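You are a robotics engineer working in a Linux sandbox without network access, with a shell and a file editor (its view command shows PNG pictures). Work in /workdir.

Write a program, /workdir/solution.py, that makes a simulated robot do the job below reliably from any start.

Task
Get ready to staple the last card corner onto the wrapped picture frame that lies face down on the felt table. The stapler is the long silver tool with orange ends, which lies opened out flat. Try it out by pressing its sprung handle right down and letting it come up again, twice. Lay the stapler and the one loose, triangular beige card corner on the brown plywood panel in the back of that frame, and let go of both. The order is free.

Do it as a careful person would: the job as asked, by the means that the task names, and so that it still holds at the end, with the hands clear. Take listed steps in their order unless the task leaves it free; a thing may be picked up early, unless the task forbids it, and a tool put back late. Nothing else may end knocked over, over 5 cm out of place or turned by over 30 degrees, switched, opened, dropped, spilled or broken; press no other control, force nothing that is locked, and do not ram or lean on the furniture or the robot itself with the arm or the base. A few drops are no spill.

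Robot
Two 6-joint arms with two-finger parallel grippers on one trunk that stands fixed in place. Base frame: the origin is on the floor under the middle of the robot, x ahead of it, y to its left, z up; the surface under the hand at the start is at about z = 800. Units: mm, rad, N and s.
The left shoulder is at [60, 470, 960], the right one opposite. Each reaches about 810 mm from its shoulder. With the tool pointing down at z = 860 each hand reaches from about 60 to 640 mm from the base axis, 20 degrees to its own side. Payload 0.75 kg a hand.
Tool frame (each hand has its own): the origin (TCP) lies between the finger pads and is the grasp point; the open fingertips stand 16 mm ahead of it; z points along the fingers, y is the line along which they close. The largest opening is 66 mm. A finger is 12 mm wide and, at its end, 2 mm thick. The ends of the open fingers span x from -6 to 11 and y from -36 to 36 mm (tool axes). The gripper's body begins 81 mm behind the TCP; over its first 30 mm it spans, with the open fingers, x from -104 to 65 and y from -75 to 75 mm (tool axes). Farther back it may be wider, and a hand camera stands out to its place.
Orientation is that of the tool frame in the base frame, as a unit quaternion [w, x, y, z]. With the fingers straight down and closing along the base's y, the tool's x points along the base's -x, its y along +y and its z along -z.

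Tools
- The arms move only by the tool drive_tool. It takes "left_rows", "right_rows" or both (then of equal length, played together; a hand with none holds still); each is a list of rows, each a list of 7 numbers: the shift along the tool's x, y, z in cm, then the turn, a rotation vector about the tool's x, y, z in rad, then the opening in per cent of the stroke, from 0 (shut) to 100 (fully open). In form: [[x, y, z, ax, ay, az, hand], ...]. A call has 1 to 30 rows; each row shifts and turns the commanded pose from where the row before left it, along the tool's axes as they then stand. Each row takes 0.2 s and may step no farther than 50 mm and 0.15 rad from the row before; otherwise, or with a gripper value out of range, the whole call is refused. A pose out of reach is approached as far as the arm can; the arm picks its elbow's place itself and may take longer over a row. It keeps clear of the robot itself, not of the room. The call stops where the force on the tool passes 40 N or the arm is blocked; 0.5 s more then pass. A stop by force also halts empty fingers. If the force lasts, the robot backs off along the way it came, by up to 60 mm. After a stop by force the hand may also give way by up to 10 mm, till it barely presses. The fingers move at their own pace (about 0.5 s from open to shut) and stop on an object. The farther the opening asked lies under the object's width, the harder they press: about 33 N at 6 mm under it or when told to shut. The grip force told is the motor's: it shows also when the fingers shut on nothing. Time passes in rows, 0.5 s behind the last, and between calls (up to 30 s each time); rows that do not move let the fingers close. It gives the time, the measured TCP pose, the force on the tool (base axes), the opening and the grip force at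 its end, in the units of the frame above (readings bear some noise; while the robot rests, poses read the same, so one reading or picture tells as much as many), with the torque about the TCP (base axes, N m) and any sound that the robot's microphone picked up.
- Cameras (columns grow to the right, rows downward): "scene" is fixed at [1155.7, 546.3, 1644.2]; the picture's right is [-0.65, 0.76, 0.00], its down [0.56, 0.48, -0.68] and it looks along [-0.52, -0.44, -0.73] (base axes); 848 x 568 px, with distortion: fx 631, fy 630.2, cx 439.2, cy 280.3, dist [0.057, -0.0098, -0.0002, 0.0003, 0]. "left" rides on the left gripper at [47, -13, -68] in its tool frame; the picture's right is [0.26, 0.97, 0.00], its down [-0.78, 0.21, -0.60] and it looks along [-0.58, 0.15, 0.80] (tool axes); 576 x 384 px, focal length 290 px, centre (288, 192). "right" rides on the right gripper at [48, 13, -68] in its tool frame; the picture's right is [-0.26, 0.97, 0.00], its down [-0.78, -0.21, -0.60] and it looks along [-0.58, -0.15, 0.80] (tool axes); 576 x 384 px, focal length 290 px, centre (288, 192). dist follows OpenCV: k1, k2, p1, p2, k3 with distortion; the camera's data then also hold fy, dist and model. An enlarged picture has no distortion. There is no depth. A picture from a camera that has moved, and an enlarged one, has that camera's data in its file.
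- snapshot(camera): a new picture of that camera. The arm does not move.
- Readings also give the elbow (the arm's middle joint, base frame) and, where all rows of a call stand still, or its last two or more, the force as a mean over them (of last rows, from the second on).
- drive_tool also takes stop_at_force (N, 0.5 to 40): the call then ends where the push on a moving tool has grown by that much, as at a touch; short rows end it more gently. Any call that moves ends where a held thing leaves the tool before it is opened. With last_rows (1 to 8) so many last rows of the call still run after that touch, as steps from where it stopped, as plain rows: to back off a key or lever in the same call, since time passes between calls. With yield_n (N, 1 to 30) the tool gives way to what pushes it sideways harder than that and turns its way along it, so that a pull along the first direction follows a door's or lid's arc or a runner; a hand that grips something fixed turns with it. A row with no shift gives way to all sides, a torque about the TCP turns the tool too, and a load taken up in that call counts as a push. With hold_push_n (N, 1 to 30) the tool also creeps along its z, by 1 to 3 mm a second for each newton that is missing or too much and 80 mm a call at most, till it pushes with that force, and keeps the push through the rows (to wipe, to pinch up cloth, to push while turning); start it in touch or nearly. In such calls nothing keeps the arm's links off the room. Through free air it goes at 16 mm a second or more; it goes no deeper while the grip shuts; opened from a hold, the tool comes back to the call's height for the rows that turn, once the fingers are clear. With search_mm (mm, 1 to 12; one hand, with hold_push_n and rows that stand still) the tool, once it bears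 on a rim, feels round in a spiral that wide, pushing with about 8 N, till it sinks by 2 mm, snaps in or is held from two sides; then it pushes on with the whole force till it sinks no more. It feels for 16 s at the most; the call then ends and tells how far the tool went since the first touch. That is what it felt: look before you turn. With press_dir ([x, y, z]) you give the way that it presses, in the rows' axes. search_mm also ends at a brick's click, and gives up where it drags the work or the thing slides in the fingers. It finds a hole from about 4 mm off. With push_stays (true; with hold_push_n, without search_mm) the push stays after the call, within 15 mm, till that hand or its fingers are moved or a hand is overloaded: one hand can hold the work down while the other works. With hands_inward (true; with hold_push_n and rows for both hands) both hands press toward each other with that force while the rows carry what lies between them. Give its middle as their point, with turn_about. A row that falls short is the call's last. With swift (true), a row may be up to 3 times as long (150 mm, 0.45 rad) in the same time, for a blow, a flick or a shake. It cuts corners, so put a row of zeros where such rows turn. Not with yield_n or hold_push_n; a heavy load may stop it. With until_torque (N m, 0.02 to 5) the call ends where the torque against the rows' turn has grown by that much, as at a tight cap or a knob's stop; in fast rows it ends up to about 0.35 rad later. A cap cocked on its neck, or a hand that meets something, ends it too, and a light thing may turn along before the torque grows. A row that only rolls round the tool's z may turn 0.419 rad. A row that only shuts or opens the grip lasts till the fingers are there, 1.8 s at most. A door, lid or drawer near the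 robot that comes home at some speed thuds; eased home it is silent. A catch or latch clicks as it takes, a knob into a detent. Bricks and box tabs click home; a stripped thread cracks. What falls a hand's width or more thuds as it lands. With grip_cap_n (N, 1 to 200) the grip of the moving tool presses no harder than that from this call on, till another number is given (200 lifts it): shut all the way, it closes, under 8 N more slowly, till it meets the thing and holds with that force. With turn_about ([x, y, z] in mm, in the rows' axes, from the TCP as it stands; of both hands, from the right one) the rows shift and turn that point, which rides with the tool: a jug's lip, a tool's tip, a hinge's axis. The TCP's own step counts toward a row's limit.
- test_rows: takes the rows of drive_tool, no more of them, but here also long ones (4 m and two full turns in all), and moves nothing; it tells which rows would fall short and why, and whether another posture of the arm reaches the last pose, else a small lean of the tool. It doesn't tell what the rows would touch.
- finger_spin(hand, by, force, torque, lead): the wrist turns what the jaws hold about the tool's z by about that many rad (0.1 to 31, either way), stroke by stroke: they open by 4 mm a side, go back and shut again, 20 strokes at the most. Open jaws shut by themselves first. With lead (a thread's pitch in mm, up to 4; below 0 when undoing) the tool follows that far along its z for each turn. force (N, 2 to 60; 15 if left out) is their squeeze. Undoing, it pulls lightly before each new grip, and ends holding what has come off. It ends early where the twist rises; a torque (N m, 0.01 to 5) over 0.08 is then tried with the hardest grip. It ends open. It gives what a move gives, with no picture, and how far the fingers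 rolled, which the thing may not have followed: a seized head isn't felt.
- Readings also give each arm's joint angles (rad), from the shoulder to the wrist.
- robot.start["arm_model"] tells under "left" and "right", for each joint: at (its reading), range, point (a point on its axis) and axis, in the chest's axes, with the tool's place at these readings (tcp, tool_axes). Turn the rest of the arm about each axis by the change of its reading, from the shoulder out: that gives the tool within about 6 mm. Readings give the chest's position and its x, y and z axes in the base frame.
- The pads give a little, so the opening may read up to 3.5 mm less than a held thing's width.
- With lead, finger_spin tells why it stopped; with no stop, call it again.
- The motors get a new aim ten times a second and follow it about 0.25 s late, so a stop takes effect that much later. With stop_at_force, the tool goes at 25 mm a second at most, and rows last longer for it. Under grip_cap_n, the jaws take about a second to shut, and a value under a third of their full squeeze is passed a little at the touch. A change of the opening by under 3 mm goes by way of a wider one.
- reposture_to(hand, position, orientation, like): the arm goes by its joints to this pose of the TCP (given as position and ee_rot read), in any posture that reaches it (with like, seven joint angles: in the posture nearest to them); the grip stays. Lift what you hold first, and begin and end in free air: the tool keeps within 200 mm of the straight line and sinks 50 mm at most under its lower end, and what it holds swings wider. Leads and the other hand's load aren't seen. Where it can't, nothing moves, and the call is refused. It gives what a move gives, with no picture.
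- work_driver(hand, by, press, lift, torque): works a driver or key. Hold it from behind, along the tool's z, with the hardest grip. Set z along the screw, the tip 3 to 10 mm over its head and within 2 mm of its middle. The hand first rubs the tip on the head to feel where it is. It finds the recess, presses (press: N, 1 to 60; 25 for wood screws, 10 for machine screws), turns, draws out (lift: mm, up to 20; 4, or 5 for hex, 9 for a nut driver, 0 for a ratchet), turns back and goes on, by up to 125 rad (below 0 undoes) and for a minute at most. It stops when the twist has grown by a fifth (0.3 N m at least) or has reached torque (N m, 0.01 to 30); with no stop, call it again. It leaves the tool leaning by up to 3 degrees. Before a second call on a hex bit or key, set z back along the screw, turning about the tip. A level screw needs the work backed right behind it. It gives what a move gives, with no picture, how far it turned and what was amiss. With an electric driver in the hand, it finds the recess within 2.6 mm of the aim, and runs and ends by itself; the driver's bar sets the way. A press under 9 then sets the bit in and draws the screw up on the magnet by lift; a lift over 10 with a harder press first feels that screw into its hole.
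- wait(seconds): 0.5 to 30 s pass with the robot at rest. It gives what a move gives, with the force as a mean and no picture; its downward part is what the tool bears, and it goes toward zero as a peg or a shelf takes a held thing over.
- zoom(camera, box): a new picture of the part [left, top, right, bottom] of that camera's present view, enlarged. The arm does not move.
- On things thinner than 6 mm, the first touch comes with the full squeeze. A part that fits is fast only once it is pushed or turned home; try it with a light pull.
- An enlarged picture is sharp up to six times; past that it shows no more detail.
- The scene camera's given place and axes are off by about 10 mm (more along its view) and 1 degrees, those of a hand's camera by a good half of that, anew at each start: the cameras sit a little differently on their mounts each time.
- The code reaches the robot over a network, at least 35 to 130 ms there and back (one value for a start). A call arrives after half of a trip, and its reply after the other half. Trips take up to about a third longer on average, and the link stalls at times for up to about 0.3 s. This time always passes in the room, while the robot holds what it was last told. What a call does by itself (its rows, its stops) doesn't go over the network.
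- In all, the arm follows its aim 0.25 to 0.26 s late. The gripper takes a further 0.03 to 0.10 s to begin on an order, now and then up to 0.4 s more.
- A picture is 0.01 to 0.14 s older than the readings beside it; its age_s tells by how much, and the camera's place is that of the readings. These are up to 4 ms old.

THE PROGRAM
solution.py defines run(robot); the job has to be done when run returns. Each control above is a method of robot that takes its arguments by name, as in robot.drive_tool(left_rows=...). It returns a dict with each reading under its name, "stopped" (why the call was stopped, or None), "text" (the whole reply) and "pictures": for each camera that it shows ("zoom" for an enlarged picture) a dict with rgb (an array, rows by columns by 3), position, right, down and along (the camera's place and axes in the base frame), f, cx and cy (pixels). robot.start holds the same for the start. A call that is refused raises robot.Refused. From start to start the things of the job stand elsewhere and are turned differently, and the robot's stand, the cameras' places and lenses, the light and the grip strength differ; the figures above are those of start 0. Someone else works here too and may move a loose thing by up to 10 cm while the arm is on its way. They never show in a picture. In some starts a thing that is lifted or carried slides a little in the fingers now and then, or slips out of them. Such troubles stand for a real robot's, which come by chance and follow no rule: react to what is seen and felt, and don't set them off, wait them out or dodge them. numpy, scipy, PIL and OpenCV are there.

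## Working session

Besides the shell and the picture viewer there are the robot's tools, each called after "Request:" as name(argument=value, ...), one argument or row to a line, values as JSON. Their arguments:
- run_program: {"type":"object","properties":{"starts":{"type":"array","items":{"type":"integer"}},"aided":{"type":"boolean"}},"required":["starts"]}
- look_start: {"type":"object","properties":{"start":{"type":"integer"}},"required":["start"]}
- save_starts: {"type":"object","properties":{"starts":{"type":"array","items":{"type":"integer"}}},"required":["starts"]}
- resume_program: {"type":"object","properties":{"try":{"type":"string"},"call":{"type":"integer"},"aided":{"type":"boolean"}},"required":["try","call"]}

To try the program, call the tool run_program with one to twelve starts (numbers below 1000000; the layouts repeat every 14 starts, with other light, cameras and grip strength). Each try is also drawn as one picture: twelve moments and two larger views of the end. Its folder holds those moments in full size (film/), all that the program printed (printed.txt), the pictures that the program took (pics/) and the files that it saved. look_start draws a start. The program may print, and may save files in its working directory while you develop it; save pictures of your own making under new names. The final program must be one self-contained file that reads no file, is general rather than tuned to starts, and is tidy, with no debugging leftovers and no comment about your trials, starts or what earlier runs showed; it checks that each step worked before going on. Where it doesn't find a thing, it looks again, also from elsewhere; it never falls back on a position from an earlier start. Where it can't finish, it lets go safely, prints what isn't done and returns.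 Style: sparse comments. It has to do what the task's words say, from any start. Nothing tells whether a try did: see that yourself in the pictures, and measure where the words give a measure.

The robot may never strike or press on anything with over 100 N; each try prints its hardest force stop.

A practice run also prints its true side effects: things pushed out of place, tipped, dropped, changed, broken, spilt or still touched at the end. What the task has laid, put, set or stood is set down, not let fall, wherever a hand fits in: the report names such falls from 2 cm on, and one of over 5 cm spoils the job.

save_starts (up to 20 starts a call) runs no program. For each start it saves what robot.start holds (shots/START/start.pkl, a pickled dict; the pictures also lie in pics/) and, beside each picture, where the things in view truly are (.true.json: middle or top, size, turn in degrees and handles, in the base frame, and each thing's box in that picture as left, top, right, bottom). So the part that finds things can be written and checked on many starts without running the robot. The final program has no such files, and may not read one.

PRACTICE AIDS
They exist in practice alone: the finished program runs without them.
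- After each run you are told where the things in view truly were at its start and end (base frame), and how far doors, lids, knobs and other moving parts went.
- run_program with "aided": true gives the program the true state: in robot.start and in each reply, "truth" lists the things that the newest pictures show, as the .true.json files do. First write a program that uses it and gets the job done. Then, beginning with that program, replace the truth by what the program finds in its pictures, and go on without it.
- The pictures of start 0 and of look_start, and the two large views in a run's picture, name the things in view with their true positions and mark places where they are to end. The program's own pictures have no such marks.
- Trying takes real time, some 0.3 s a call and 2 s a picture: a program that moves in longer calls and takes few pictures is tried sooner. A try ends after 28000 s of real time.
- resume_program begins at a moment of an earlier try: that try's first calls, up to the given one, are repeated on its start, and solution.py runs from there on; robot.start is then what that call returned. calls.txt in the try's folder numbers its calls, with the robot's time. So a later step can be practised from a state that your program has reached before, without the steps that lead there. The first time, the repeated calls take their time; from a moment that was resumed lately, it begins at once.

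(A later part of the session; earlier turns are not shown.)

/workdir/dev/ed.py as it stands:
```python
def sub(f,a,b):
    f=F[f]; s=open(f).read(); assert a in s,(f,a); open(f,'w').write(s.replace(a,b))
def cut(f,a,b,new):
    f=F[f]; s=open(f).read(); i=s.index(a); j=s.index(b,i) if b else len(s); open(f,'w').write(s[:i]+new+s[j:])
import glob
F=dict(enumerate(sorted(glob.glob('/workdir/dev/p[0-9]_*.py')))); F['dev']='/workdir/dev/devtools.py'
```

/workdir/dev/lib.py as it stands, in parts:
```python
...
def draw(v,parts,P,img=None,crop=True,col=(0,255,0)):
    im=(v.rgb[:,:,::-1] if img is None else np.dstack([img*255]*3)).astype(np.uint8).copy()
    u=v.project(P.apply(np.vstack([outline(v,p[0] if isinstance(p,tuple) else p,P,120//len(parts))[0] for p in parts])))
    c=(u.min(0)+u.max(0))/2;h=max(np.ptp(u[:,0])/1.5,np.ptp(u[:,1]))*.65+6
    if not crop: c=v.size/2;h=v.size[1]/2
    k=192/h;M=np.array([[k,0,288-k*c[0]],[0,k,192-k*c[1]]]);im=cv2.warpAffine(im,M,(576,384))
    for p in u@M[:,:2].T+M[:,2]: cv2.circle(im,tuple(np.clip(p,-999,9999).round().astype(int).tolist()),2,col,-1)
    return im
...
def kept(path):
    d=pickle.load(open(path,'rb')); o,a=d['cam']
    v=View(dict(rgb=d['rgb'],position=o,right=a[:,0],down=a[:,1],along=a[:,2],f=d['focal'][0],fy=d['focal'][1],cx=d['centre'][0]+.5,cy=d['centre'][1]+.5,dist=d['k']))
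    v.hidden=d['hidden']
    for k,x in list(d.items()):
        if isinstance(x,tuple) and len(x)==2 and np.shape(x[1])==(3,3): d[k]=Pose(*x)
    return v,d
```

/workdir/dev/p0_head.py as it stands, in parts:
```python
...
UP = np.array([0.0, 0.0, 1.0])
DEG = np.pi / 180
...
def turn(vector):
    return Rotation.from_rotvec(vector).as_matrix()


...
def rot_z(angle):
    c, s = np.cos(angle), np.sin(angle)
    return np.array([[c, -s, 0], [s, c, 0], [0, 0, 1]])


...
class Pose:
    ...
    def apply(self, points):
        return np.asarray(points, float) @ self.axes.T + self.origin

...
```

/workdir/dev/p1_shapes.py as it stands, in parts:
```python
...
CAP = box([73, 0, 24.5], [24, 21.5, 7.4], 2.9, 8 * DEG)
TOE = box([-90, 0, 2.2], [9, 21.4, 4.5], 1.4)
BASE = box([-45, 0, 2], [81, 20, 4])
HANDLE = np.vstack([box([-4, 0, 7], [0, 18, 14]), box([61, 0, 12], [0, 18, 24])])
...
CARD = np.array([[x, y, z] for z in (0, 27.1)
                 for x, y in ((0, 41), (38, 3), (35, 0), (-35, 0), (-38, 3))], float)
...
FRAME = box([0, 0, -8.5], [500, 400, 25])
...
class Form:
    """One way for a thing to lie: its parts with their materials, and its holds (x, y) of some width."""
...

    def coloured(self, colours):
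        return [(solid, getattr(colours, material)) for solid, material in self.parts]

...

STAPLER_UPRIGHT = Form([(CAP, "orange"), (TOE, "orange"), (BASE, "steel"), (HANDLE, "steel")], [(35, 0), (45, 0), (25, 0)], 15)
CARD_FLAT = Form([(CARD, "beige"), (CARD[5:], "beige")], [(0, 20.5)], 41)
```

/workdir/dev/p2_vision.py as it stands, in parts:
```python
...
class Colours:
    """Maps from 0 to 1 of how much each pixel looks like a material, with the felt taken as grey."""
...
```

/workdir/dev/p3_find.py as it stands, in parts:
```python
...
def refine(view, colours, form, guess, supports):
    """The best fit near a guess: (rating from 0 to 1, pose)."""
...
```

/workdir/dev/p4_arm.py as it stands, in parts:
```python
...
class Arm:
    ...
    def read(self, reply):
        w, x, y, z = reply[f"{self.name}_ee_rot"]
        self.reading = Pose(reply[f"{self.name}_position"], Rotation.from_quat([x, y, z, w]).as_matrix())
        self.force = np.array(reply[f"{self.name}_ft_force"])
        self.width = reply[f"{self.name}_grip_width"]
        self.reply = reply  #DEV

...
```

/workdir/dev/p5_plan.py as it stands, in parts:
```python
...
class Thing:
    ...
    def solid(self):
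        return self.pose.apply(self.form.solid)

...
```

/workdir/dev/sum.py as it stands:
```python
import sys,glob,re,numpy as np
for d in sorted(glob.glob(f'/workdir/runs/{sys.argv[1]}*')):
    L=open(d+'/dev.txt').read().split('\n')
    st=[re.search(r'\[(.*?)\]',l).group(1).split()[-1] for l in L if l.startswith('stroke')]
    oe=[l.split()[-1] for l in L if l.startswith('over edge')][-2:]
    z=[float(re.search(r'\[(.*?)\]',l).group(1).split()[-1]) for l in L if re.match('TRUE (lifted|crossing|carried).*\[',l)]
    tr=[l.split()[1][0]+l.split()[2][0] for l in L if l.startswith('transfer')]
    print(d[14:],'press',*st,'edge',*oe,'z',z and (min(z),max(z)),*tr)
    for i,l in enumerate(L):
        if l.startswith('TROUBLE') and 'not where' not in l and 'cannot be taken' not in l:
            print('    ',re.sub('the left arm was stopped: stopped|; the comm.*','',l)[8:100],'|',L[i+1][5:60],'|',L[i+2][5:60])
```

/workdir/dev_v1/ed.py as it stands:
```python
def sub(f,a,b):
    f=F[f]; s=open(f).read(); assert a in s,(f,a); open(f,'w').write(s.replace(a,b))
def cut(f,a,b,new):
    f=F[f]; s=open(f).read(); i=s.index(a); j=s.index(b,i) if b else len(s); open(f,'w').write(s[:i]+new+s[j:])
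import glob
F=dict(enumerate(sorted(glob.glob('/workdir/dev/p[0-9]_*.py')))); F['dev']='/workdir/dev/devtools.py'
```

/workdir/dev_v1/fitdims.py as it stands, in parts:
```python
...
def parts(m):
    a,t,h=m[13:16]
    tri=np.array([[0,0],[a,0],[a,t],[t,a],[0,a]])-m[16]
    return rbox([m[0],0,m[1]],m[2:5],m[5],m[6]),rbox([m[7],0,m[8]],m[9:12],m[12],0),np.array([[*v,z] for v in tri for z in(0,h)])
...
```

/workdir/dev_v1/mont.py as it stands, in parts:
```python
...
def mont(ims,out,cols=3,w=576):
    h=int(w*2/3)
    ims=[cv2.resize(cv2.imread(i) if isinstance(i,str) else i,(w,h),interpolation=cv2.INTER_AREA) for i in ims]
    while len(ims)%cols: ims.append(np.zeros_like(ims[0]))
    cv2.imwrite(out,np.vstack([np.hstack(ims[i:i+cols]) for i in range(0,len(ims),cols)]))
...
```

Request:
run_program(
  starts=[30,31,33,34,35,37,40,41,42,43,46,50],
  aided=true,
)

```text
start 30: the program ran to its end; ended at 200 s after 145 calls; force stops 0; side effects: none; picture: runs/015_start30/film.png
truly, at the start (base frame, mm): stapler handle middle [446.0, 52.0, 822.0], turned to -0.0 degrees (shut 0.0, open 8.0); stapler middle [447.0, 71.0, 805.0], turned -93.0 degrees; frame back top [860.0, 285.0, 821.0], turned -73.0 degrees; card corner middle [380.0, 96.0, 813.0], turned 172.0 degrees; stapler base middle [452.0, 166.0, 802.0], turned to 0.0 degrees (shut 170.0, open 0.0); cardboard strip middle [549.0, -165.0, 801.0], turned -90.0 degrees; screwdriver shaft middle [578.0, 191.0, 811.0], turned 3.0 degrees; screwdriver middle [579.0, 136.0, 812.0], turned 3.0 degrees; picture hanger middle [580.0, -299.0, 807.0], turned 30.0 degrees; hanging cord middle [522.0, -367.0, 802.0]; picture hanger middle [591.0, -357.0, 807.0], turned -15.0 degrees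; cardboard strip middle [720.0, -93.0, 801.0], turned -90.0 degrees
truly, at the end (base frame, mm): stapler handle middle [714.0, 336.0, 843.0], turned to -0.0 degrees (shut 0.0, open 8.0); stapler middle [732.0, 341.0, 826.0], turned -163.0 degrees; frame back top [860.0, 285.0, 821.0], turned -73.0 degrees; card corner middle [728.0, 254.0, 835.0], turned -152.0 degrees; hanging cord middle [522.0, -367.0, 802.0]; wood screw middle [596.0, -448.0, 806.0], turned 25.0 degrees; wood screw middle [602.0, -427.0, 806.0], turned -50.0 degrees; screw tin middle [608.0, -442.0, 807.0], turned -90.0 degrees; picture hanger middle [591.0, -357.0, 807.0], turned -15.0 degrees; wood screw middle [613.0, -430.0, 806.0], turned 102.0 degrees; picture hanger middle [580.0, -299.0, 807.0], turned 30.0 degrees; screwdriver shaft middle [578.0, 191.0, 811.0], turned 3.0 degrees; cardboard strip middle [549.0, -165.0, 801.0], turned -90.0 degrees
truly, parts that move: stapler handle turns from 0 (shut) to 8 (open) degrees: -0 at the start, -0 to 8 on the way, -0 at the end; stapler base turns from 170 (shut) to 0 (open) degrees: 0 at the start, 0 to 0.3 on the way, -0 at the end

start 31: the program ran to its end; ended at 189 s after 142 calls; force stops 0; side effects: none; picture: runs/015_start31/film.png
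truly, at the start (base frame, mm): stapler handle middle [408.0, 92.0, 822.0], turned to -0.0 degrees (shut 0.0, open 8.0); stapler middle [422.0, 80.0, 805.0], turned 137.0 degrees; frame back top [860.0, 285.0, 821.0], turned -73.0 degrees; card corner middle [312.0, 29.0, 813.0], turned 170.0 degrees; stapler base middle [491.0, 14.0, 802.0], turned to 0.0 degrees (shut 170.0, open 0.0); cardboard strip middle [549.0, -165.0, 801.0], turned -90.0 degrees; screwdriver middle [579.0, 136.0, 812.0], turned 3.0 degrees; screwdriver shaft middle [578.0, 190.0, 811.0], turned 3.0 degrees; picture hanger middle [580.0, -299.0, 807.0], turned 30.0 degrees; hanging cord middle [522.0, -367.0, 802.0]; cardboard strip middle [720.0, -93.0, 801.0], turned -90.0 degrees
truly, at the end (base frame, mm): stapler handle middle [717.0, 329.0, 843.0], turned to -0.0 degrees (shut 0.0, open 8.0); stapler middle [735.0, 333.0, 826.0], turned -168.0 degrees; frame back top [860.0, 285.0, 821.0], turned -73.0 degrees; card corner middle [742.0, 268.0, 835.0], turned 15.0 degrees; hanging cord middle [522.0, -367.0, 802.0]; wood screw middle [596.0, -448.0, 806.0], turned 25.0 degrees; wood screw middle [602.0, -427.0, 806.0], turned -50.0 degrees; screw tin middle [608.0, -442.0, 807.0], turned -90.0 degrees; picture hanger middle [591.0, -357.0, 807.0], turned -15.0 degrees; wood screw middle [613.0, -430.0, 806.0], turned 102.0 degrees; picture hanger middle [580.0, -299.0, 807.0], turned 30.0 degrees; screwdriver shaft middle [578.0, 190.0, 811.0], turned 3.0 degrees; cardboard strip middle [549.0, -165.0, 801.0], turned -90.0 degrees
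truly, parts that move: stapler handle turns from 0 (shut) to 8 (open) degrees: -0 at the start, -0 to 8 on the way, -0 at the end; stapler base turns from 170 (shut) to 0 (open) degrees: 0 at the start, 0 to 0.2 on the way, -0 at the end

start 33: the program ran to its end; ended at 204 s after 159 calls; force stops 0; side effects: none; picture: runs/015_start33/film.png
truly, at the start (base frame, mm): stapler handle middle [382.0, 24.0, 822.0], turned to -0.0 degrees (shut 0.0, open 8.0); stapler middle [382.0, 43.0, 805.0], turned -92.0 degrees; frame back top [860.0, 335.0, 821.0], turned -73.0 degrees; card corner middle [297.0, 186.0, 813.0], turned -44.0 degrees; stapler base middle [386.0, 138.0, 802.0], turned to 0.0 degrees (shut 170.0, open 0.0); screwdriver shaft middle [578.0, 240.0, 811.0], turned 3.0 degrees; cardboard strip middle [549.0, -115.0, 801.0], turned -90.0 degrees; screwdriver middle [579.0, 186.0, 812.0], turned 3.0 degrees; picture hanger middle [580.0, -249.0, 807.0], turned 30.0 degrees; hanging cord middle [522.0, -317.0, 802.0]
truly, at the end (base frame, mm): stapler handle middle [717.0, 385.0, 843.0], turned to -0.0 degrees (shut 0.0, open 8.0); stapler middle [735.0, 390.0, 826.0], turned -165.0 degrees; frame back top [860.0, 335.0, 821.0], turned -73.0 degrees; card corner middle [756.0, 298.0, 835.0], turned 11.0 degrees; hanging cord middle [522.0, -317.0, 802.0]; wood screw middle [596.0, -398.0, 806.0], turned 25.0 degrees; wood screw middle [602.0, -377.0, 806.0], turned -50.0 degrees; screw tin middle [608.0, -392.0, 807.0], turned -90.0 degrees; wood screw middle [613.0, -380.0, 806.0], turned 102.0 degrees; picture hanger middle [591.0, -307.0, 807.0], turned -15.0 degrees; screwdriver shaft middle [578.0, 240.0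, 811.0], turned 3.0 degrees; screwdriver middle [579.0, 186.0, 812.0], turned 3.0 degrees
truly, parts that move: stapler handle turns from 0 (shut) to 8 (open) degrees: -0 at the start, -0 to 8 on the way, -0 at the end; stapler base turns from 170 (shut) to 0 (open) degrees: 0 at the start, 0 to 0.3 on the way, -0 at the end
Looking again, since the stapler is not where it was.

start 34: the program ran to its end; ended at 273 s after 190 calls; force stops 0; side effects: none; picture: runs/015_start34/film.png
truly, at the start (base frame, mm): stapler handle middle [503.0, -52.0, 822.0], turned to -0.0 degrees (shut 0.0, open 8.0); stapler middle [486.0, -44.0, 805.0], turned -26.0 degrees; frame back top [860.0, 285.0, 821.0], turned -73.0 degrees; card corner middle [269.0, 199.0, 813.0], turned 1.0 degrees; stapler base middle [400.0, -2.0, 802.0], turned to 0.0 degrees (shut 170.0, open 0.0); cardboard strip middle [549.0, -165.0, 801.0], turned -90.0 degrees; screwdriver shaft middle [578.0, 191.0, 811.0], turned 3.0 degrees; screwdriver middle [579.0, 136.0, 812.0], turned 3.0 degrees; picture hanger middle [580.0, -299.0, 807.0], turned 30.0 degrees; hanging cord middle [522.0, -367.0, 802.0]; cardboard strip middle [720.0, -93.0, 801.0], turned -90.0 degrees
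truly, at the end (base frame, mm): stapler handle middle [715.0, 328.0, 843.0], turned to -0.0 degrees (shut 0.0, open 8.0); stapler middle [733.0, 333.0, 826.0], turned -163.0 degrees; frame back top [860.0, 285.0, 821.0], turned -73.0 degrees; card corner middle [747.0, 258.0, 835.0], turned 15.0 degrees; hanging cord middle [522.0, -367.0, 802.0]; wood screw middle [602.0, -427.0, 806.0], turned -50.0 degrees; screw tin middle [608.0, -442.0, 807.0], turned -90.0 degrees; picture hanger middle [591.0, -357.0, 807.0], turned -15.0 degrees; wood screw middle [613.0, -430.0, 806.0], turned 102.0 degrees; picture hanger middle [580.0, -299.0, 807.0], turned 30.0 degrees; screwdriver shaft middle [578.0, 191.0, 811.0], turned 3.0 degrees; cardboard strip middle [549.0, -165.0, 801.0], turned -90.0 degrees
truly, parts that move: stapler handle turns from 0 (shut) to 8 (open) degrees: -0 at the start, -0 to 8 on the way, -0 at the end; stapler base turns from 170 (shut) to 0 (open) degrees: 0 at the start, 0 to 0.3 on the way, -0 at the end
Looking again, since the left arm was stopped: stopped in row 28 (left hand): the held thing left the tool; the commanded pose is now the measured one.

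start 35: the program ran to its end; ended at 194 s after 140 calls; force stops 0; side effects: none; picture: runs/015_start35/film.png
truly, at the start (base frame, mm): stapler handle middle [481.0, -29.0, 822.0], turned to -0.0 degrees (shut 0.0, open 8.0); stapler middle [465.0, -19.0, 805.0], turned -32.0 degrees; frame back top [860.0, 285.0, 821.0], turned -73.0 degrees; card corner middle [339.0, -34.0, 813.0], turned -44.0 degrees; stapler base middle [384.0, 32.0, 802.0], turned to 0.0 degrees (shut 170.0, open 0.0); wood screw middle [596.0, -448.0, 806.0], turned 25.0 degrees; wood screw middle [620.0, -460.0, 806.0], turned -179.0 degrees; screwdriver middle [579.0, 136.0, 812.0], turned 3.0 degrees; screw tin middle [608.0, -442.0, 807.0], turned -90.0 degrees; wood screw middle [602.0, -427.0, 806.0], turned -50.0 degrees; screwdriver shaft middle [578.0, 191.0, 811.0], turned 3.0 degrees; hanging cord middle [522.0, -367.0, 802.0]; wood screw middle [613.0, -430.0, 806.0], turned 102.0 degrees
truly, at the end (base frame, mm): stapler handle middle [711.0, 334.0, 843.0], turned to -0.0 degrees (shut 0.0, open 8.0); stapler middle [728.0, 339.0, 826.0], turned -163.0 degrees; frame back top [860.0, 285.0, 821.0], turned -73.0 degrees; card corner middle [741.0, 264.0, 835.0], turned 17.0 degrees; hanging cord middle [522.0, -367.0, 802.0]; wood screw middle [596.0, -448.0, 806.0], turned 25.0 degrees; wood screw middle [602.0, -427.0, 806.0], turned -50.0 degrees; screw tin middle [608.0, -442.0, 807.0], turned -90.0 degrees; picture hanger middle [591.0, -357.0, 807.0], turned -15.0 degrees; wood screw middle [613.0, -430.0, 806.0], turned 102.0 degrees; wood screw middle [620.0, -460.0, 806.0], turned -179.0 degrees; picture hanger middle [580.0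, -299.0, 807.0], turned 30.0 degrees; screwdriver shaft middle [578.0, 191.0, 811.0], turned 3.0 degrees; cardboard strip middle [549.0, -165.0, 801.0], turned -90.0 degrees
truly, parts that move: stapler handle turns from 0 (shut) to 8 (open) degrees: -0 at the start, -0 to 8 on the way, -0 at the end; stapler base turns from 170 (shut) to 0 (open) degrees: 0 at the start, 0 to 0.3 on the way, -0 at the end

start 37: the program ran to its end; ended at 158 s after 129 calls; force stops 0; side effects: none; picture: runs/015_start37/film.png
truly, at the start (base frame, mm): stapler handle middle [454.0, 118.0, 822.0], turned to -0.0 degrees (shut 0.0, open 8.0); stapler middle [445.0, 102.0, 805.0], turned 61.0 degrees; frame back top [860.0, 285.0, 821.0], turned -73.0 degrees; card corner middle [320.0, 47.0, 813.0], turned 45.0 degrees; stapler base middle [398.0, 19.0, 802.0], turned to 0.0 degrees (shut 170.0, open 0.0); screwdriver shaft middle [578.0, 191.0, 811.0], turned 3.0 degrees; screwdriver middle [579.0, 136.0, 812.0], turned 3.0 degrees; cardboard strip middle [549.0, -165.0, 801.0], turned -90.0 degrees; picture hanger middle [580.0, -299.0, 807.0], turned 30.0 degrees; hanging cord middle [522.0, -367.0, 802.0]; picture hanger middle [591.0, -357.0, 807.0], turned -15.0 degrees; cardboard strip middle [720.0, -93.0, 801.0], turned -90.0 degrees
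truly, at the end (base frame, mm): stapler handle middle [712.0, 337.0, 843.0], turned to -0.0 degrees (shut 0.0, open 8.0); stapler middle [730.0, 343.0, 826.0], turned -163.0 degrees; frame back top [860.0, 285.0, 821.0], turned -73.0 degrees; card corner middle [741.0, 279.0, 835.0], turned 19.0 degrees; hanging cord middle [522.0, -367.0, 802.0]; wood screw middle [596.0, -448.0, 806.0], turned 25.0 degrees; wood screw middle [602.0, -427.0, 806.0], turned -50.0 degrees; screw tin middle [608.0, -442.0, 807.0], turned -90.0 degrees; picture hanger middle [591.0, -357.0, 807.0], turned -15.0 degrees; wood screw middle [613.0, -430.0, 806.0], turned 102.0 degrees; wood screw middle [620.0, -460.0, 806.0], turned -179.0 degrees; picture hanger middle [580.0, -299.0, 807.0], turned 30.0 degrees; screwdriver shaft middle [578.0, 191.0, 811.0], turned 3.0 degrees; cardboard strip middle [549.0, -165.0, 801.0], turned -90.0 degrees
truly, parts that move: stapler handle turns from 0 (shut) to 8 (open) degrees: -0 at the start, -0 to 8 on the way, -0 at the end; stapler base turns from 170 (shut) to 0 (open) degrees: 0 at the start, 0 to 1.2 on the way, -0 at the end
Looking again, since the stapler is not where it was.

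start 40: the program ran to its end; ended at 141 s after 116 calls; force stops 0; side effects: none; picture: runs/015_start40/film.png
truly, at the start (base frame, mm): stapler handle middle [366.0, 104.0, 822.0], turned to -0.0 degrees (shut 0.0, open 8.0); stapler middle [376.0, 120.0, 805.0], turned -120.0 degrees; frame back top [860.0, 285.0, 821.0], turned -73.0 degrees; card corner middle [337.0, -12.0, 813.0], turned 166.0 degrees; stapler base middle [423.0, 203.0, 802.0], turned to 0.0 degrees (shut 170.0, open 0.0); screwdriver shaft middle [578.0, 191.0, 811.0], turned 3.0 degrees; screwdriver middle [579.0, 136.0, 812.0], turned 3.0 degrees; cardboard strip middle [549.0, -165.0, 801.0], turned -90.0 degrees
truly, at the end (base frame, mm): stapler handle middle [706.0, 336.0, 843.0], turned to -0.0 degrees (shut 0.0, open 8.0); stapler middle [724.0, 342.0, 826.0], turned -162.0 degrees; frame back top [860.0, 285.0, 821.0], turned -73.0 degrees; card corner middle [727.0, 257.0, 835.0], turned -152.0 degrees; hanging cord middle [522.0, -367.0, 802.0]; wood screw middle [596.0, -448.0, 806.0], turned 25.0 degrees; wood screw middle [602.0, -427.0, 806.0], turned -50.0 degrees; screw tin middle [608.0, -442.0, 807.0], turned -90.0 degrees; wood screw middle [613.0, -430.0, 806.0], turned 102.0 degrees; picture hanger middle [591.0, -357.0, 807.0], turned -15.0 degrees; picture hanger middle [580.0, -299.0, 807.0], turned 30.0 degrees; screwdriver shaft middle [578.0, 191.0, 811.0], turned 3.0 degrees; cardboard strip middle [549.0, -165.0, 801.0], turned -90.0 degrees
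truly, parts that move: stapler handle turns from 0 (shut) to 8 (open) degrees: -0 at the start, -0 to 8 on the way, -0 at the end; stapler base turns from 170 (shut) to 0 (open) degrees: 0 at the start, 0 to 0.2 on the way, -0 at the end

start 41: the program ran to its end; ended at 160 s after 134 calls; force stops 0; side effects: none; picture: runs/015_start41/film.png
truly, at the start (base frame, mm): stapler handle middle [347.0, 115.0, 822.0], turned to -0.0 degrees (shut 0.0, open 8.0); stapler middle [365.0, 114.0, 805.0], turned 176.0 degrees; frame back top [860.0, 285.0, 821.0], turned -73.0 degrees; card corner middle [402.0, 40.0, 813.0], turned 53.0 degrees; stapler base middle [460.0, 107.0, 802.0], turned to 0.0 degrees (shut 170.0, open 0.0); cardboard strip middle [549.0, -165.0, 801.0], turned -90.0 degrees; screwdriver shaft middle [578.0, 191.0, 811.0], turned 3.0 degrees; screwdriver middle [579.0, 136.0, 812.0], turned 3.0 degrees; picture hanger middle [580.0, -299.0, 807.0], turned 30.0 degrees; hanging cord middle [522.0, -367.0, 802.0]; cardboard strip middle [720.0, -93.0, 801.0], turned -90.0 degrees; picture hanger middle [591.0, -357.0, 807.0], turned -15.0 degrees
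truly, at the end (base frame, mm): stapler handle middle [714.0, 337.0, 843.0], turned to -0.0 degrees (shut 0.0, open 8.0); stapler middle [732.0, 343.0, 826.0], turned -163.0 degrees; frame back top [860.0, 285.0, 821.0], turned -73.0 degrees; card corner middle [741.0, 275.0, 835.0], turned 15.0 degrees; hanging cord middle [522.0, -367.0, 802.0]; wood screw middle [596.0, -448.0, 806.0], turned 25.0 degrees; wood screw middle [602.0, -427.0, 806.0], turned -50.0 degrees; screw tin middle [608.0, -442.0, 807.0], turned -90.0 degrees; picture hanger middle [591.0, -357.0, 807.0], turned -15.0 degrees; wood screw middle [613.0, -430.0, 806.0], turned 102.0 degrees; wood screw middle [620.0, -460.0, 806.0], turned -179.0 degrees; picture hanger middle [580.0, -299.0, 807.0], turned 30.0 degrees; screwdriver shaft middle [578.0, 191.0, 811.0], turned 3.0 degrees; cardboard strip middle [549.0, -165.0, 801.0], turned -90.0 degrees
truly, parts that move: stapler handle turns from 0 (shut) to 8 (open) degrees: -0 at the start, -0 to 8 on the way, -0 at the end; stapler base turns from 170 (shut) to 0 (open) degrees: 0 at the start, 0 to 0.7 on the way, -0 at the end
Looking again, since the stapler is not where it was.

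start 42: the program ran to its end; ended at 178 s after 148 calls; force stops 0; side effects: none; picture: runs/015_start42/film.png
truly, at the start (base frame, mm): stapler handle middle [402.0, -29.0, 822.0], turned to -0.0 degrees (shut 0.0, open 8.0); stapler middle [420.0, -23.0, 805.0], turned -163.0 degrees; frame back top [860.0, 285.0, 821.0], turned -73.0 degrees; card corner middle [357.0, 145.0, 813.0], turned 40.0 degrees; stapler base middle [511.0, 5.0, 802.0], turned to 0.0 degrees (shut 170.0, open 0.0); cardboard strip middle [549.0, -165.0, 801.0], turned -90.0 degrees; screwdriver shaft middle [578.0, 191.0, 811.0], turned 3.0 degrees; screwdriver middle [579.0, 136.0, 812.0], turned 3.0 degrees; picture hanger middle [580.0, -299.0, 807.0], turned 30.0 degrees; hanging cord middle [522.0, -367.0, 802.0]; picture hanger middle [591.0, -357.0, 807.0], turned -15.0 degrees; cardboard strip middle [720.0, -93.0, 801.0], turned -90.0 degrees
truly, at the end (base frame, mm): stapler handle middle [715.0, 336.0, 843.0], turned to -0.0 degrees (shut 0.0, open 8.0); stapler middle [732.0, 341.0, 826.0], turned -163.0 degrees; frame back top [860.0, 285.0, 821.0], turned -73.0 degrees; card corner middle [733.0, 270.0, 835.0], turned 17.0 degrees; hanging cord middle [522.0, -367.0, 802.0]; wood screw middle [596.0, -448.0, 806.0], turned 25.0 degrees; screw tin middle [608.0, -442.0, 807.0], turned -90.0 degrees; wood screw middle [613.0, -430.0, 806.0], turned 102.0 degrees; wood screw middle [620.0, -460.0, 806.0], turned -179.0 degrees; screwdriver shaft middle [578.0, 191.0, 811.0], turned 3.0 degrees; cardboard strip middle [549.0, -165.0, 801.0], turned -90.0 degrees
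truly, parts that move: stapler handle turns from 0 (shut) to 8 (open) degrees: -0 at the start, -0 to 8 on the way, -0 at the end; stapler base turns from 170 (shut) to 0 (open) degrees: 0 at the start, 0 to 0.2 on the way, -0 at the end

start 43: the program ran to its end; ended at 154 s after 129 calls; force stops 0; side effects: none; picture: runs/015_start43/film.png
truly, at the start (base frame, mm): stapler handle middle [374.0, 139.0, 822.0], turned to -0.0 degrees (shut 0.0, open 8.0); stapler middle [391.0, 148.0, 805.0], turned -154.0 degrees; frame back top [860.0, 285.0, 821.0], turned -73.0 degrees; card corner middle [327.0, -37.0, 813.0], turned 121.0 degrees; stapler base middle [477.0, 190.0, 802.0], turned to 0.0 degrees (shut 170.0, open 0.0); screwdriver shaft middle [578.0, 191.0, 811.0], turned 3.0 degrees; screwdriver middle [579.0, 136.0, 812.0], turned 3.0 degrees; cardboard strip middle [549.0, -165.0, 801.0], turned -90.0 degrees
truly, at the end (base frame, mm): stapler handle middle [713.0, 341.0, 843.0], turned to -0.0 degrees (shut 0.0, open 8.0); stapler middle [731.0, 346.0, 826.0], turned -163.0 degrees; frame back top [860.0, 285.0, 821.0], turned -73.0 degrees; card corner middle [746.0, 263.0, 835.0], turned -147.0 degrees; hanging cord middle [522.0, -367.0, 802.0]; wood screw middle [596.0, -448.0, 806.0], turned 25.0 degrees; wood screw middle [602.0, -427.0, 806.0], turned -50.0 degrees; screw tin middle [608.0, -442.0, 807.0], turned -90.0 degrees; picture hanger middle [591.0, -357.0, 807.0], turned -15.0 degrees; screwdriver shaft middle [578.0, 191.0, 811.0], turned 3.0 degrees; cardboard strip middle [549.0, -165.0, 801.0], turned -90.0 degrees
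truly, parts that move: stapler handle turns from 0 (shut) to 8 (open) degrees: -0 at the start, -0 to 8 on the way, -0 at the end; stapler base turns from 170 (shut) to 0 (open) degrees: 0 at the start, 0 to 0.2 on the way, -0 at the end
Looking again, since the stapler is not where it was.

start 46: the program ran to its end; ended at 165 s after 129 calls; force stops 0; side effects: none; picture: runs/015_start46/film.png
truly, at the start (base frame, mm): stapler handle middle [401.0, -45.0, 822.0], turned to -0.0 degrees (shut 0.0, open 8.0); stapler middle [419.0, -41.0, 805.0], turned -168.0 degrees; frame back top [860.0, 285.0, 821.0], turned -73.0 degrees; card corner middle [267.0, -26.0, 813.0], turned -177.0 degrees; stapler base middle [512.0, -22.0, 802.0], turned to 0.0 degrees (shut 170.0, open 0.0); cardboard strip middle [549.0, -165.0, 801.0], turned -90.0 degrees; picture hanger middle [580.0, -299.0, 807.0], turned 30.0 degrees; hanging cord middle [522.0, -367.0, 802.0]; screwdriver shaft middle [578.0, 190.0, 811.0], turned 3.0 degrees; screwdriver middle [579.0, 136.0, 812.0], turned 3.0 degrees; picture hanger middle [591.0, -357.0, 807.0], turned -15.0 degrees; cardboard strip middle [720.0, -93.0, 801.0], turned -90.0 degrees
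truly, at the end (base frame, mm): stapler handle middle [714.0, 338.0, 843.0], turned to -0.0 degrees (shut 0.0, open 8.0); stapler middle [731.0, 343.0, 826.0], turned -163.0 degrees; frame back top [860.0, 285.0, 821.0], turned -73.0 degrees; card corner middle [736.0, 257.0, 835.0], turned -153.0 degrees; hanging cord middle [522.0, -367.0, 802.0]; wood screw middle [596.0, -448.0, 806.0], turned 25.0 degrees; wood screw middle [602.0, -427.0, 806.0], turned -50.0 degrees; screw tin middle [608.0, -442.0, 807.0], turned -90.0 degrees; picture hanger middle [591.0, -357.0, 807.0], turned -15.0 degrees; wood screw middle [613.0, -430.0, 806.0], turned 102.0 degrees; picture hanger middle [580.0, -299.0, 807.0], turned 30.0 degrees; screwdriver shaft middle [578.0, 190.0, 811.0], turned 3.0 degrees; cardboard strip middle [549.0, -165.0, 801.0], turned -90.0 degrees
truly, parts that move: stapler handle turns from 0 (shut) to 8 (open) degrees: -0 at the start, -0 to 8 on the way, -0 at the end; stapler base turns from 170 (shut) to 0 (open) degrees: 0 at the start, 0 to 1.4 on the way, -0 at the end

start 50: the program ran to its end; ended at 219 s after 160 calls; force stops 0; side effects: none; picture: runs/015_start50/film.png
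truly, at the start (base frame, mm): stapler handle middle [436.0, 73.0, 822.0], turned to -0.0 degrees (shut 0.0, open 8.0); stapler middle [445.0, 90.0, 805.0], turned -117.0 degrees; frame back top [860.0, 285.0, 821.0], turned -73.0 degrees; card corner middle [353.0, -35.0, 813.0], turned -120.0 degrees; cardboard strip middle [549.0, -165.0, 801.0], turned -90.0 degrees; stapler base middle [487.0, 176.0, 802.0], turned to 0.0 degrees (shut 170.0, open 0.0); screwdriver middle [579.0, 136.0, 812.0], turned 3.0 degrees; picture hanger middle [580.0, -299.0, 807.0], turned 30.0 degrees; hanging cord middle [522.0, -367.0, 802.0]; screwdriver shaft middle [578.0, 190.0, 811.0], turned 3.0 degrees; picture hanger middle [591.0, -357.0, 807.0], turned -15.0 degrees; cardboard strip middle [720.0, -93.0, 801.0], turned -90.0 degrees
truly, at the end (base frame, mm): stapler handle middle [716.0, 337.0, 843.0], turned to -0.0 degrees (shut 0.0, open 8.0); stapler middle [733.0, 342.0, 826.0], turned -163.0 degrees; frame back top [860.0, 285.0, 821.0], turned -73.0 degrees; card corner middle [739.0, 256.0, 835.0], turned -152.0 degrees; hanging cord middle [522.0, -367.0, 802.0]; wood screw middle [596.0, -448.0, 806.0], turned 25.0 degrees; wood screw middle [602.0, -427.0, 806.0], turned -50.0 degrees; screw tin middle [608.0, -442.0, 807.0], turned -90.0 degrees; picture hanger middle [591.0, -357.0, 807.0], turned -15.0 degrees; wood screw middle [613.0, -430.0, 806.0], turned 102.0 degrees; screwdriver shaft middle [578.0, 190.0, 811.0], turned 3.0 degrees; cardboard strip middle [549.0, -165.0, 801.0], turned -90.0 degrees
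truly, parts that move: stapler handle turns from 0 (shut) to 8 (open) degrees: -0 at the start, -0 to 8 on the way, -0 at the end; stapler base turns from 170 (shut) to 0 (open) degrees: 0 at the start, 0 to 0.3 on the way, -0 at the end
Looking again, since the stapler is not where it was.
```

```bash
cd /workdir && python3 dev/sum.py 015 2>&1 | cut -c1-220 | head -50
```

```text
/workdir/dev/sum.py:6: SyntaxWarning: invalid escape sequence '\['
  z=[float(re.search(r'\[(.*?)\]',l).group(1).split()[-1]) for l in L if re.match('TRUE (lifted|crossing|carried).*\[',l)]
015_start30 press 8.6 8.5 edge -13.87 1.1 z (838.0, 848.0) ls ls lc
015_start31 press 11.1 11.1 edge -11.08 -19.59 z (836.0, 842.0) ls lc lc
015_start33 press 10.4 10.4 edge -12.54 -23.4 z (838.0, 845.0) ls ls lc
015_start34 press 10.6 10.5 edge -9.15 -20.25 z (840.0, 846.0) ls ls lc lc
      in row 28 (left hand): the held thing left the tool | stapler [399. 43. 800.] 62.0 tilt 0 base 0.0 | card corner [271.1 201.2 800. ] 136.0 tilt 0
015_start35 press 7.2 7. edge -9.18 -19.1 z (837.0, 842.0) ls ls lc
015_start37 press 8.6 8.9 edge -12.64 -22.64 z (834.0, 843.0) ls lc
015_start40 press 9.5 9.9 edge -3.55 3.76 z (838.0, 845.0) ls lc
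015_start41 press 9.5 9.2 edge -13.16 -20.79 z (839.0, 845.0) ls lc
015_start42 press 8.3 8.1 edge -10.36 -11.82 z (840.0, 847.0) ls lc
015_start43 press 8.5 8.6 edge -9.51 -14.16 z (834.0, 844.0) ls lc
015_start46 press 10.9 10.8 edge -11.8 -6.92 z (835.0, 845.0) ls lc
015_start50 press 8.9 9.3 edge -13.04 -7.38 z (839.0, 844.0) ls ls ls lc
```

```bash
cd /workdir && rm -rf dev_v2 && cp -r dev dev_v2 && sed -i "s/re.match('TRUE/re.match(r'TRUE/" dev/sum.py && python3 - <<'E'
exec(open('/workdir/dev/ed.py').read())
cut(1,'STAPLER_UPRIGHT = Form',None,'''STAPLER_UPRIGHT = Form([(CAP, "orange"), (TOE, "orange"), (BASE, "steel"), (HANDLE, "steel")],
                       [(35, 0), (45, 0), (25, 0)], 15)
STAPLER_ON_SIDE = [STAPLER_UPRIGHT.tipped(turn([side * 90 * DEG, 0, 0]), [(8, -7.5 * side)], 15) for side in (-1, 1)]
CARD_FLAT = Form([(CARD, "beige"), (CARD[5:], "beige")], [(0, 20.5)], 41)
CARD_ON_EDGE = Form(CARD_FLAT.parts[:1], [], 0).tipped(turn([-90 * DEG, 0, 0]) @ rot_z(45 * DEG), [(-12, 13.5)], 27)
''')
sub(1,'''    def coloured(self, colours):''','''    def tipped(self, rotation, holds, width):
        pose = Pose(-(self.solid @ rotation[2]).min() * UP, rotation)
        return Form([(pose.apply(solid), material) for solid, material in self.parts], holds, width)

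    def coloured(self, colours):''')
E
cd dev && cat > t20.py <<'E'
from lib import *
print(CARD_ON_EDGE.solid.round(), STAPLER_ON_SIDE[0].solid.min(0), STAPLER_ON_SIDE[0].solid.max(0),STAPLER_ON_SIDE[0].holds)
ims=[]
for f in sys.argv[1:]:
    v,d=kept('../runs/'+f+'_look.pkl'); c=Colours(v); sup=[d['panel'].apply(FRAME)]
    st=d['thing']=='stapler'; fits=[]; t=time.time()
    for i,form in enumerate([STAPLER_UPRIGHT,*STAPLER_ON_SIDE] if st else [CARD_FLAT,CARD_ON_EDGE]):
        for g in (guess_stapler if st else guess_card)(v,c,form,sup)+[d['pose']]:
            r,p=refine(v,c,form,g,sup); fits.append((r,i,form,p))
    fits.sort(key=first,reverse=True)
    print(f,round(time.time()-t,1),np.array(d['true']).round(1),[(round(float(r),2),i,p.origin.round(),round(p.yaw/DEG)) for r,i,_,p in fits[:3]])
    ims.append(draw(v,fits[0][2].parts,fits[0][3]))
mont(ims,'/workdir/tmp/a.png',4,390)
E
python3 t20.py 014_start1/v012 014_start1/v013 014_start3/v011 014_start3/v012 014_start1/v028 014_start1/v029 014_start7/v022 014_start7/v023 | sed 's/array//g'
```

```text
[[-29.   0.   0.]
 [ 25.   0.   0.]
 [ 25.   0.   4.]
 [-25.  -0.  54.]
 [-29.  -0.  54.]
 [-29.  27.   0.]
 [ 25.  27.   0.]
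 [ 25.  27.   4.]
 [-25.  27.  54.]
 [-29.  27.  54.]] [-94.5  -0.1   0. ] [85.  29.4 21.5] [(8, 7.5)]
014_start1/v012 1.5 [612.  342.  825.   -2.7  90. ] [(0.62, 2, ([615., 336., 823.]), -154), (0.3, 1, ([598., 262., 827.]), -40), (0.3, 2, ([614., 287., 827.]), -25)]
014_start1/v013 0.9 [612.  342.  825.   -2.7  90. ] [(0.61, 2, ([618., 338., 827.]), -153), (0.35, 1, ([592., 339., 826.]), -161), (0.35, 2, ([619., 289., 831.]), -26)]
014_start3/v011 0.3 [595.  207.  818.    2.9  78. ] [(0.32, 2, ([582., 188., 822.]), 154), (0.21, 0, ([581., 178., 818.]), 171), (0.17, 1, ([596., 189., 820.]), 153)]
014_start3/v012 1.7 [595.  207.  818.    2.9  78. ] [(0.34, 1, ([577., 300., 824.]), 43), (0.34, 2, ([553., 319., 823.]), 59), (0.32, 2, ([581., 191., 822.]), 161)]
014_start1/v028 3.4 [583.  226.8 817.   -0.7  52. ] [(0.47, 0, ([733., 105., 831.]), 26), (0.47, 1, ([585., 228., 804.]), -83), (0.4, 1, ([586., 229., 804.]), -89)]
014_start1/v029 1.3 [583.  226.8 817.   -0.7  52. ] [(0.57, 0, ([673., 103., 831.]), -74), (0.53, 0, ([583., 222., 796.]), -31), (0.52, 0, ([602., 235., 831.]), -30)]
014_start7/v022 3.1 [547.5 243.  814.   -0.2  90. ] [(0.95, 1, ([561., 248., 802.]), 97), (0.53, 0, ([570., 240., 800.]), 126), (0.5, 0, ([563., 240., 810.]), 140)]
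014_start7/v023 0.9 [547.5 243.  814.   -0.2  90. ] [(0.95, 1, ([568., 253., 799.]), 98), (0.55, 0, ([593., 351., 825.]), 62), (0.54, 1, ([577., 220., 815.]), 26)]
```

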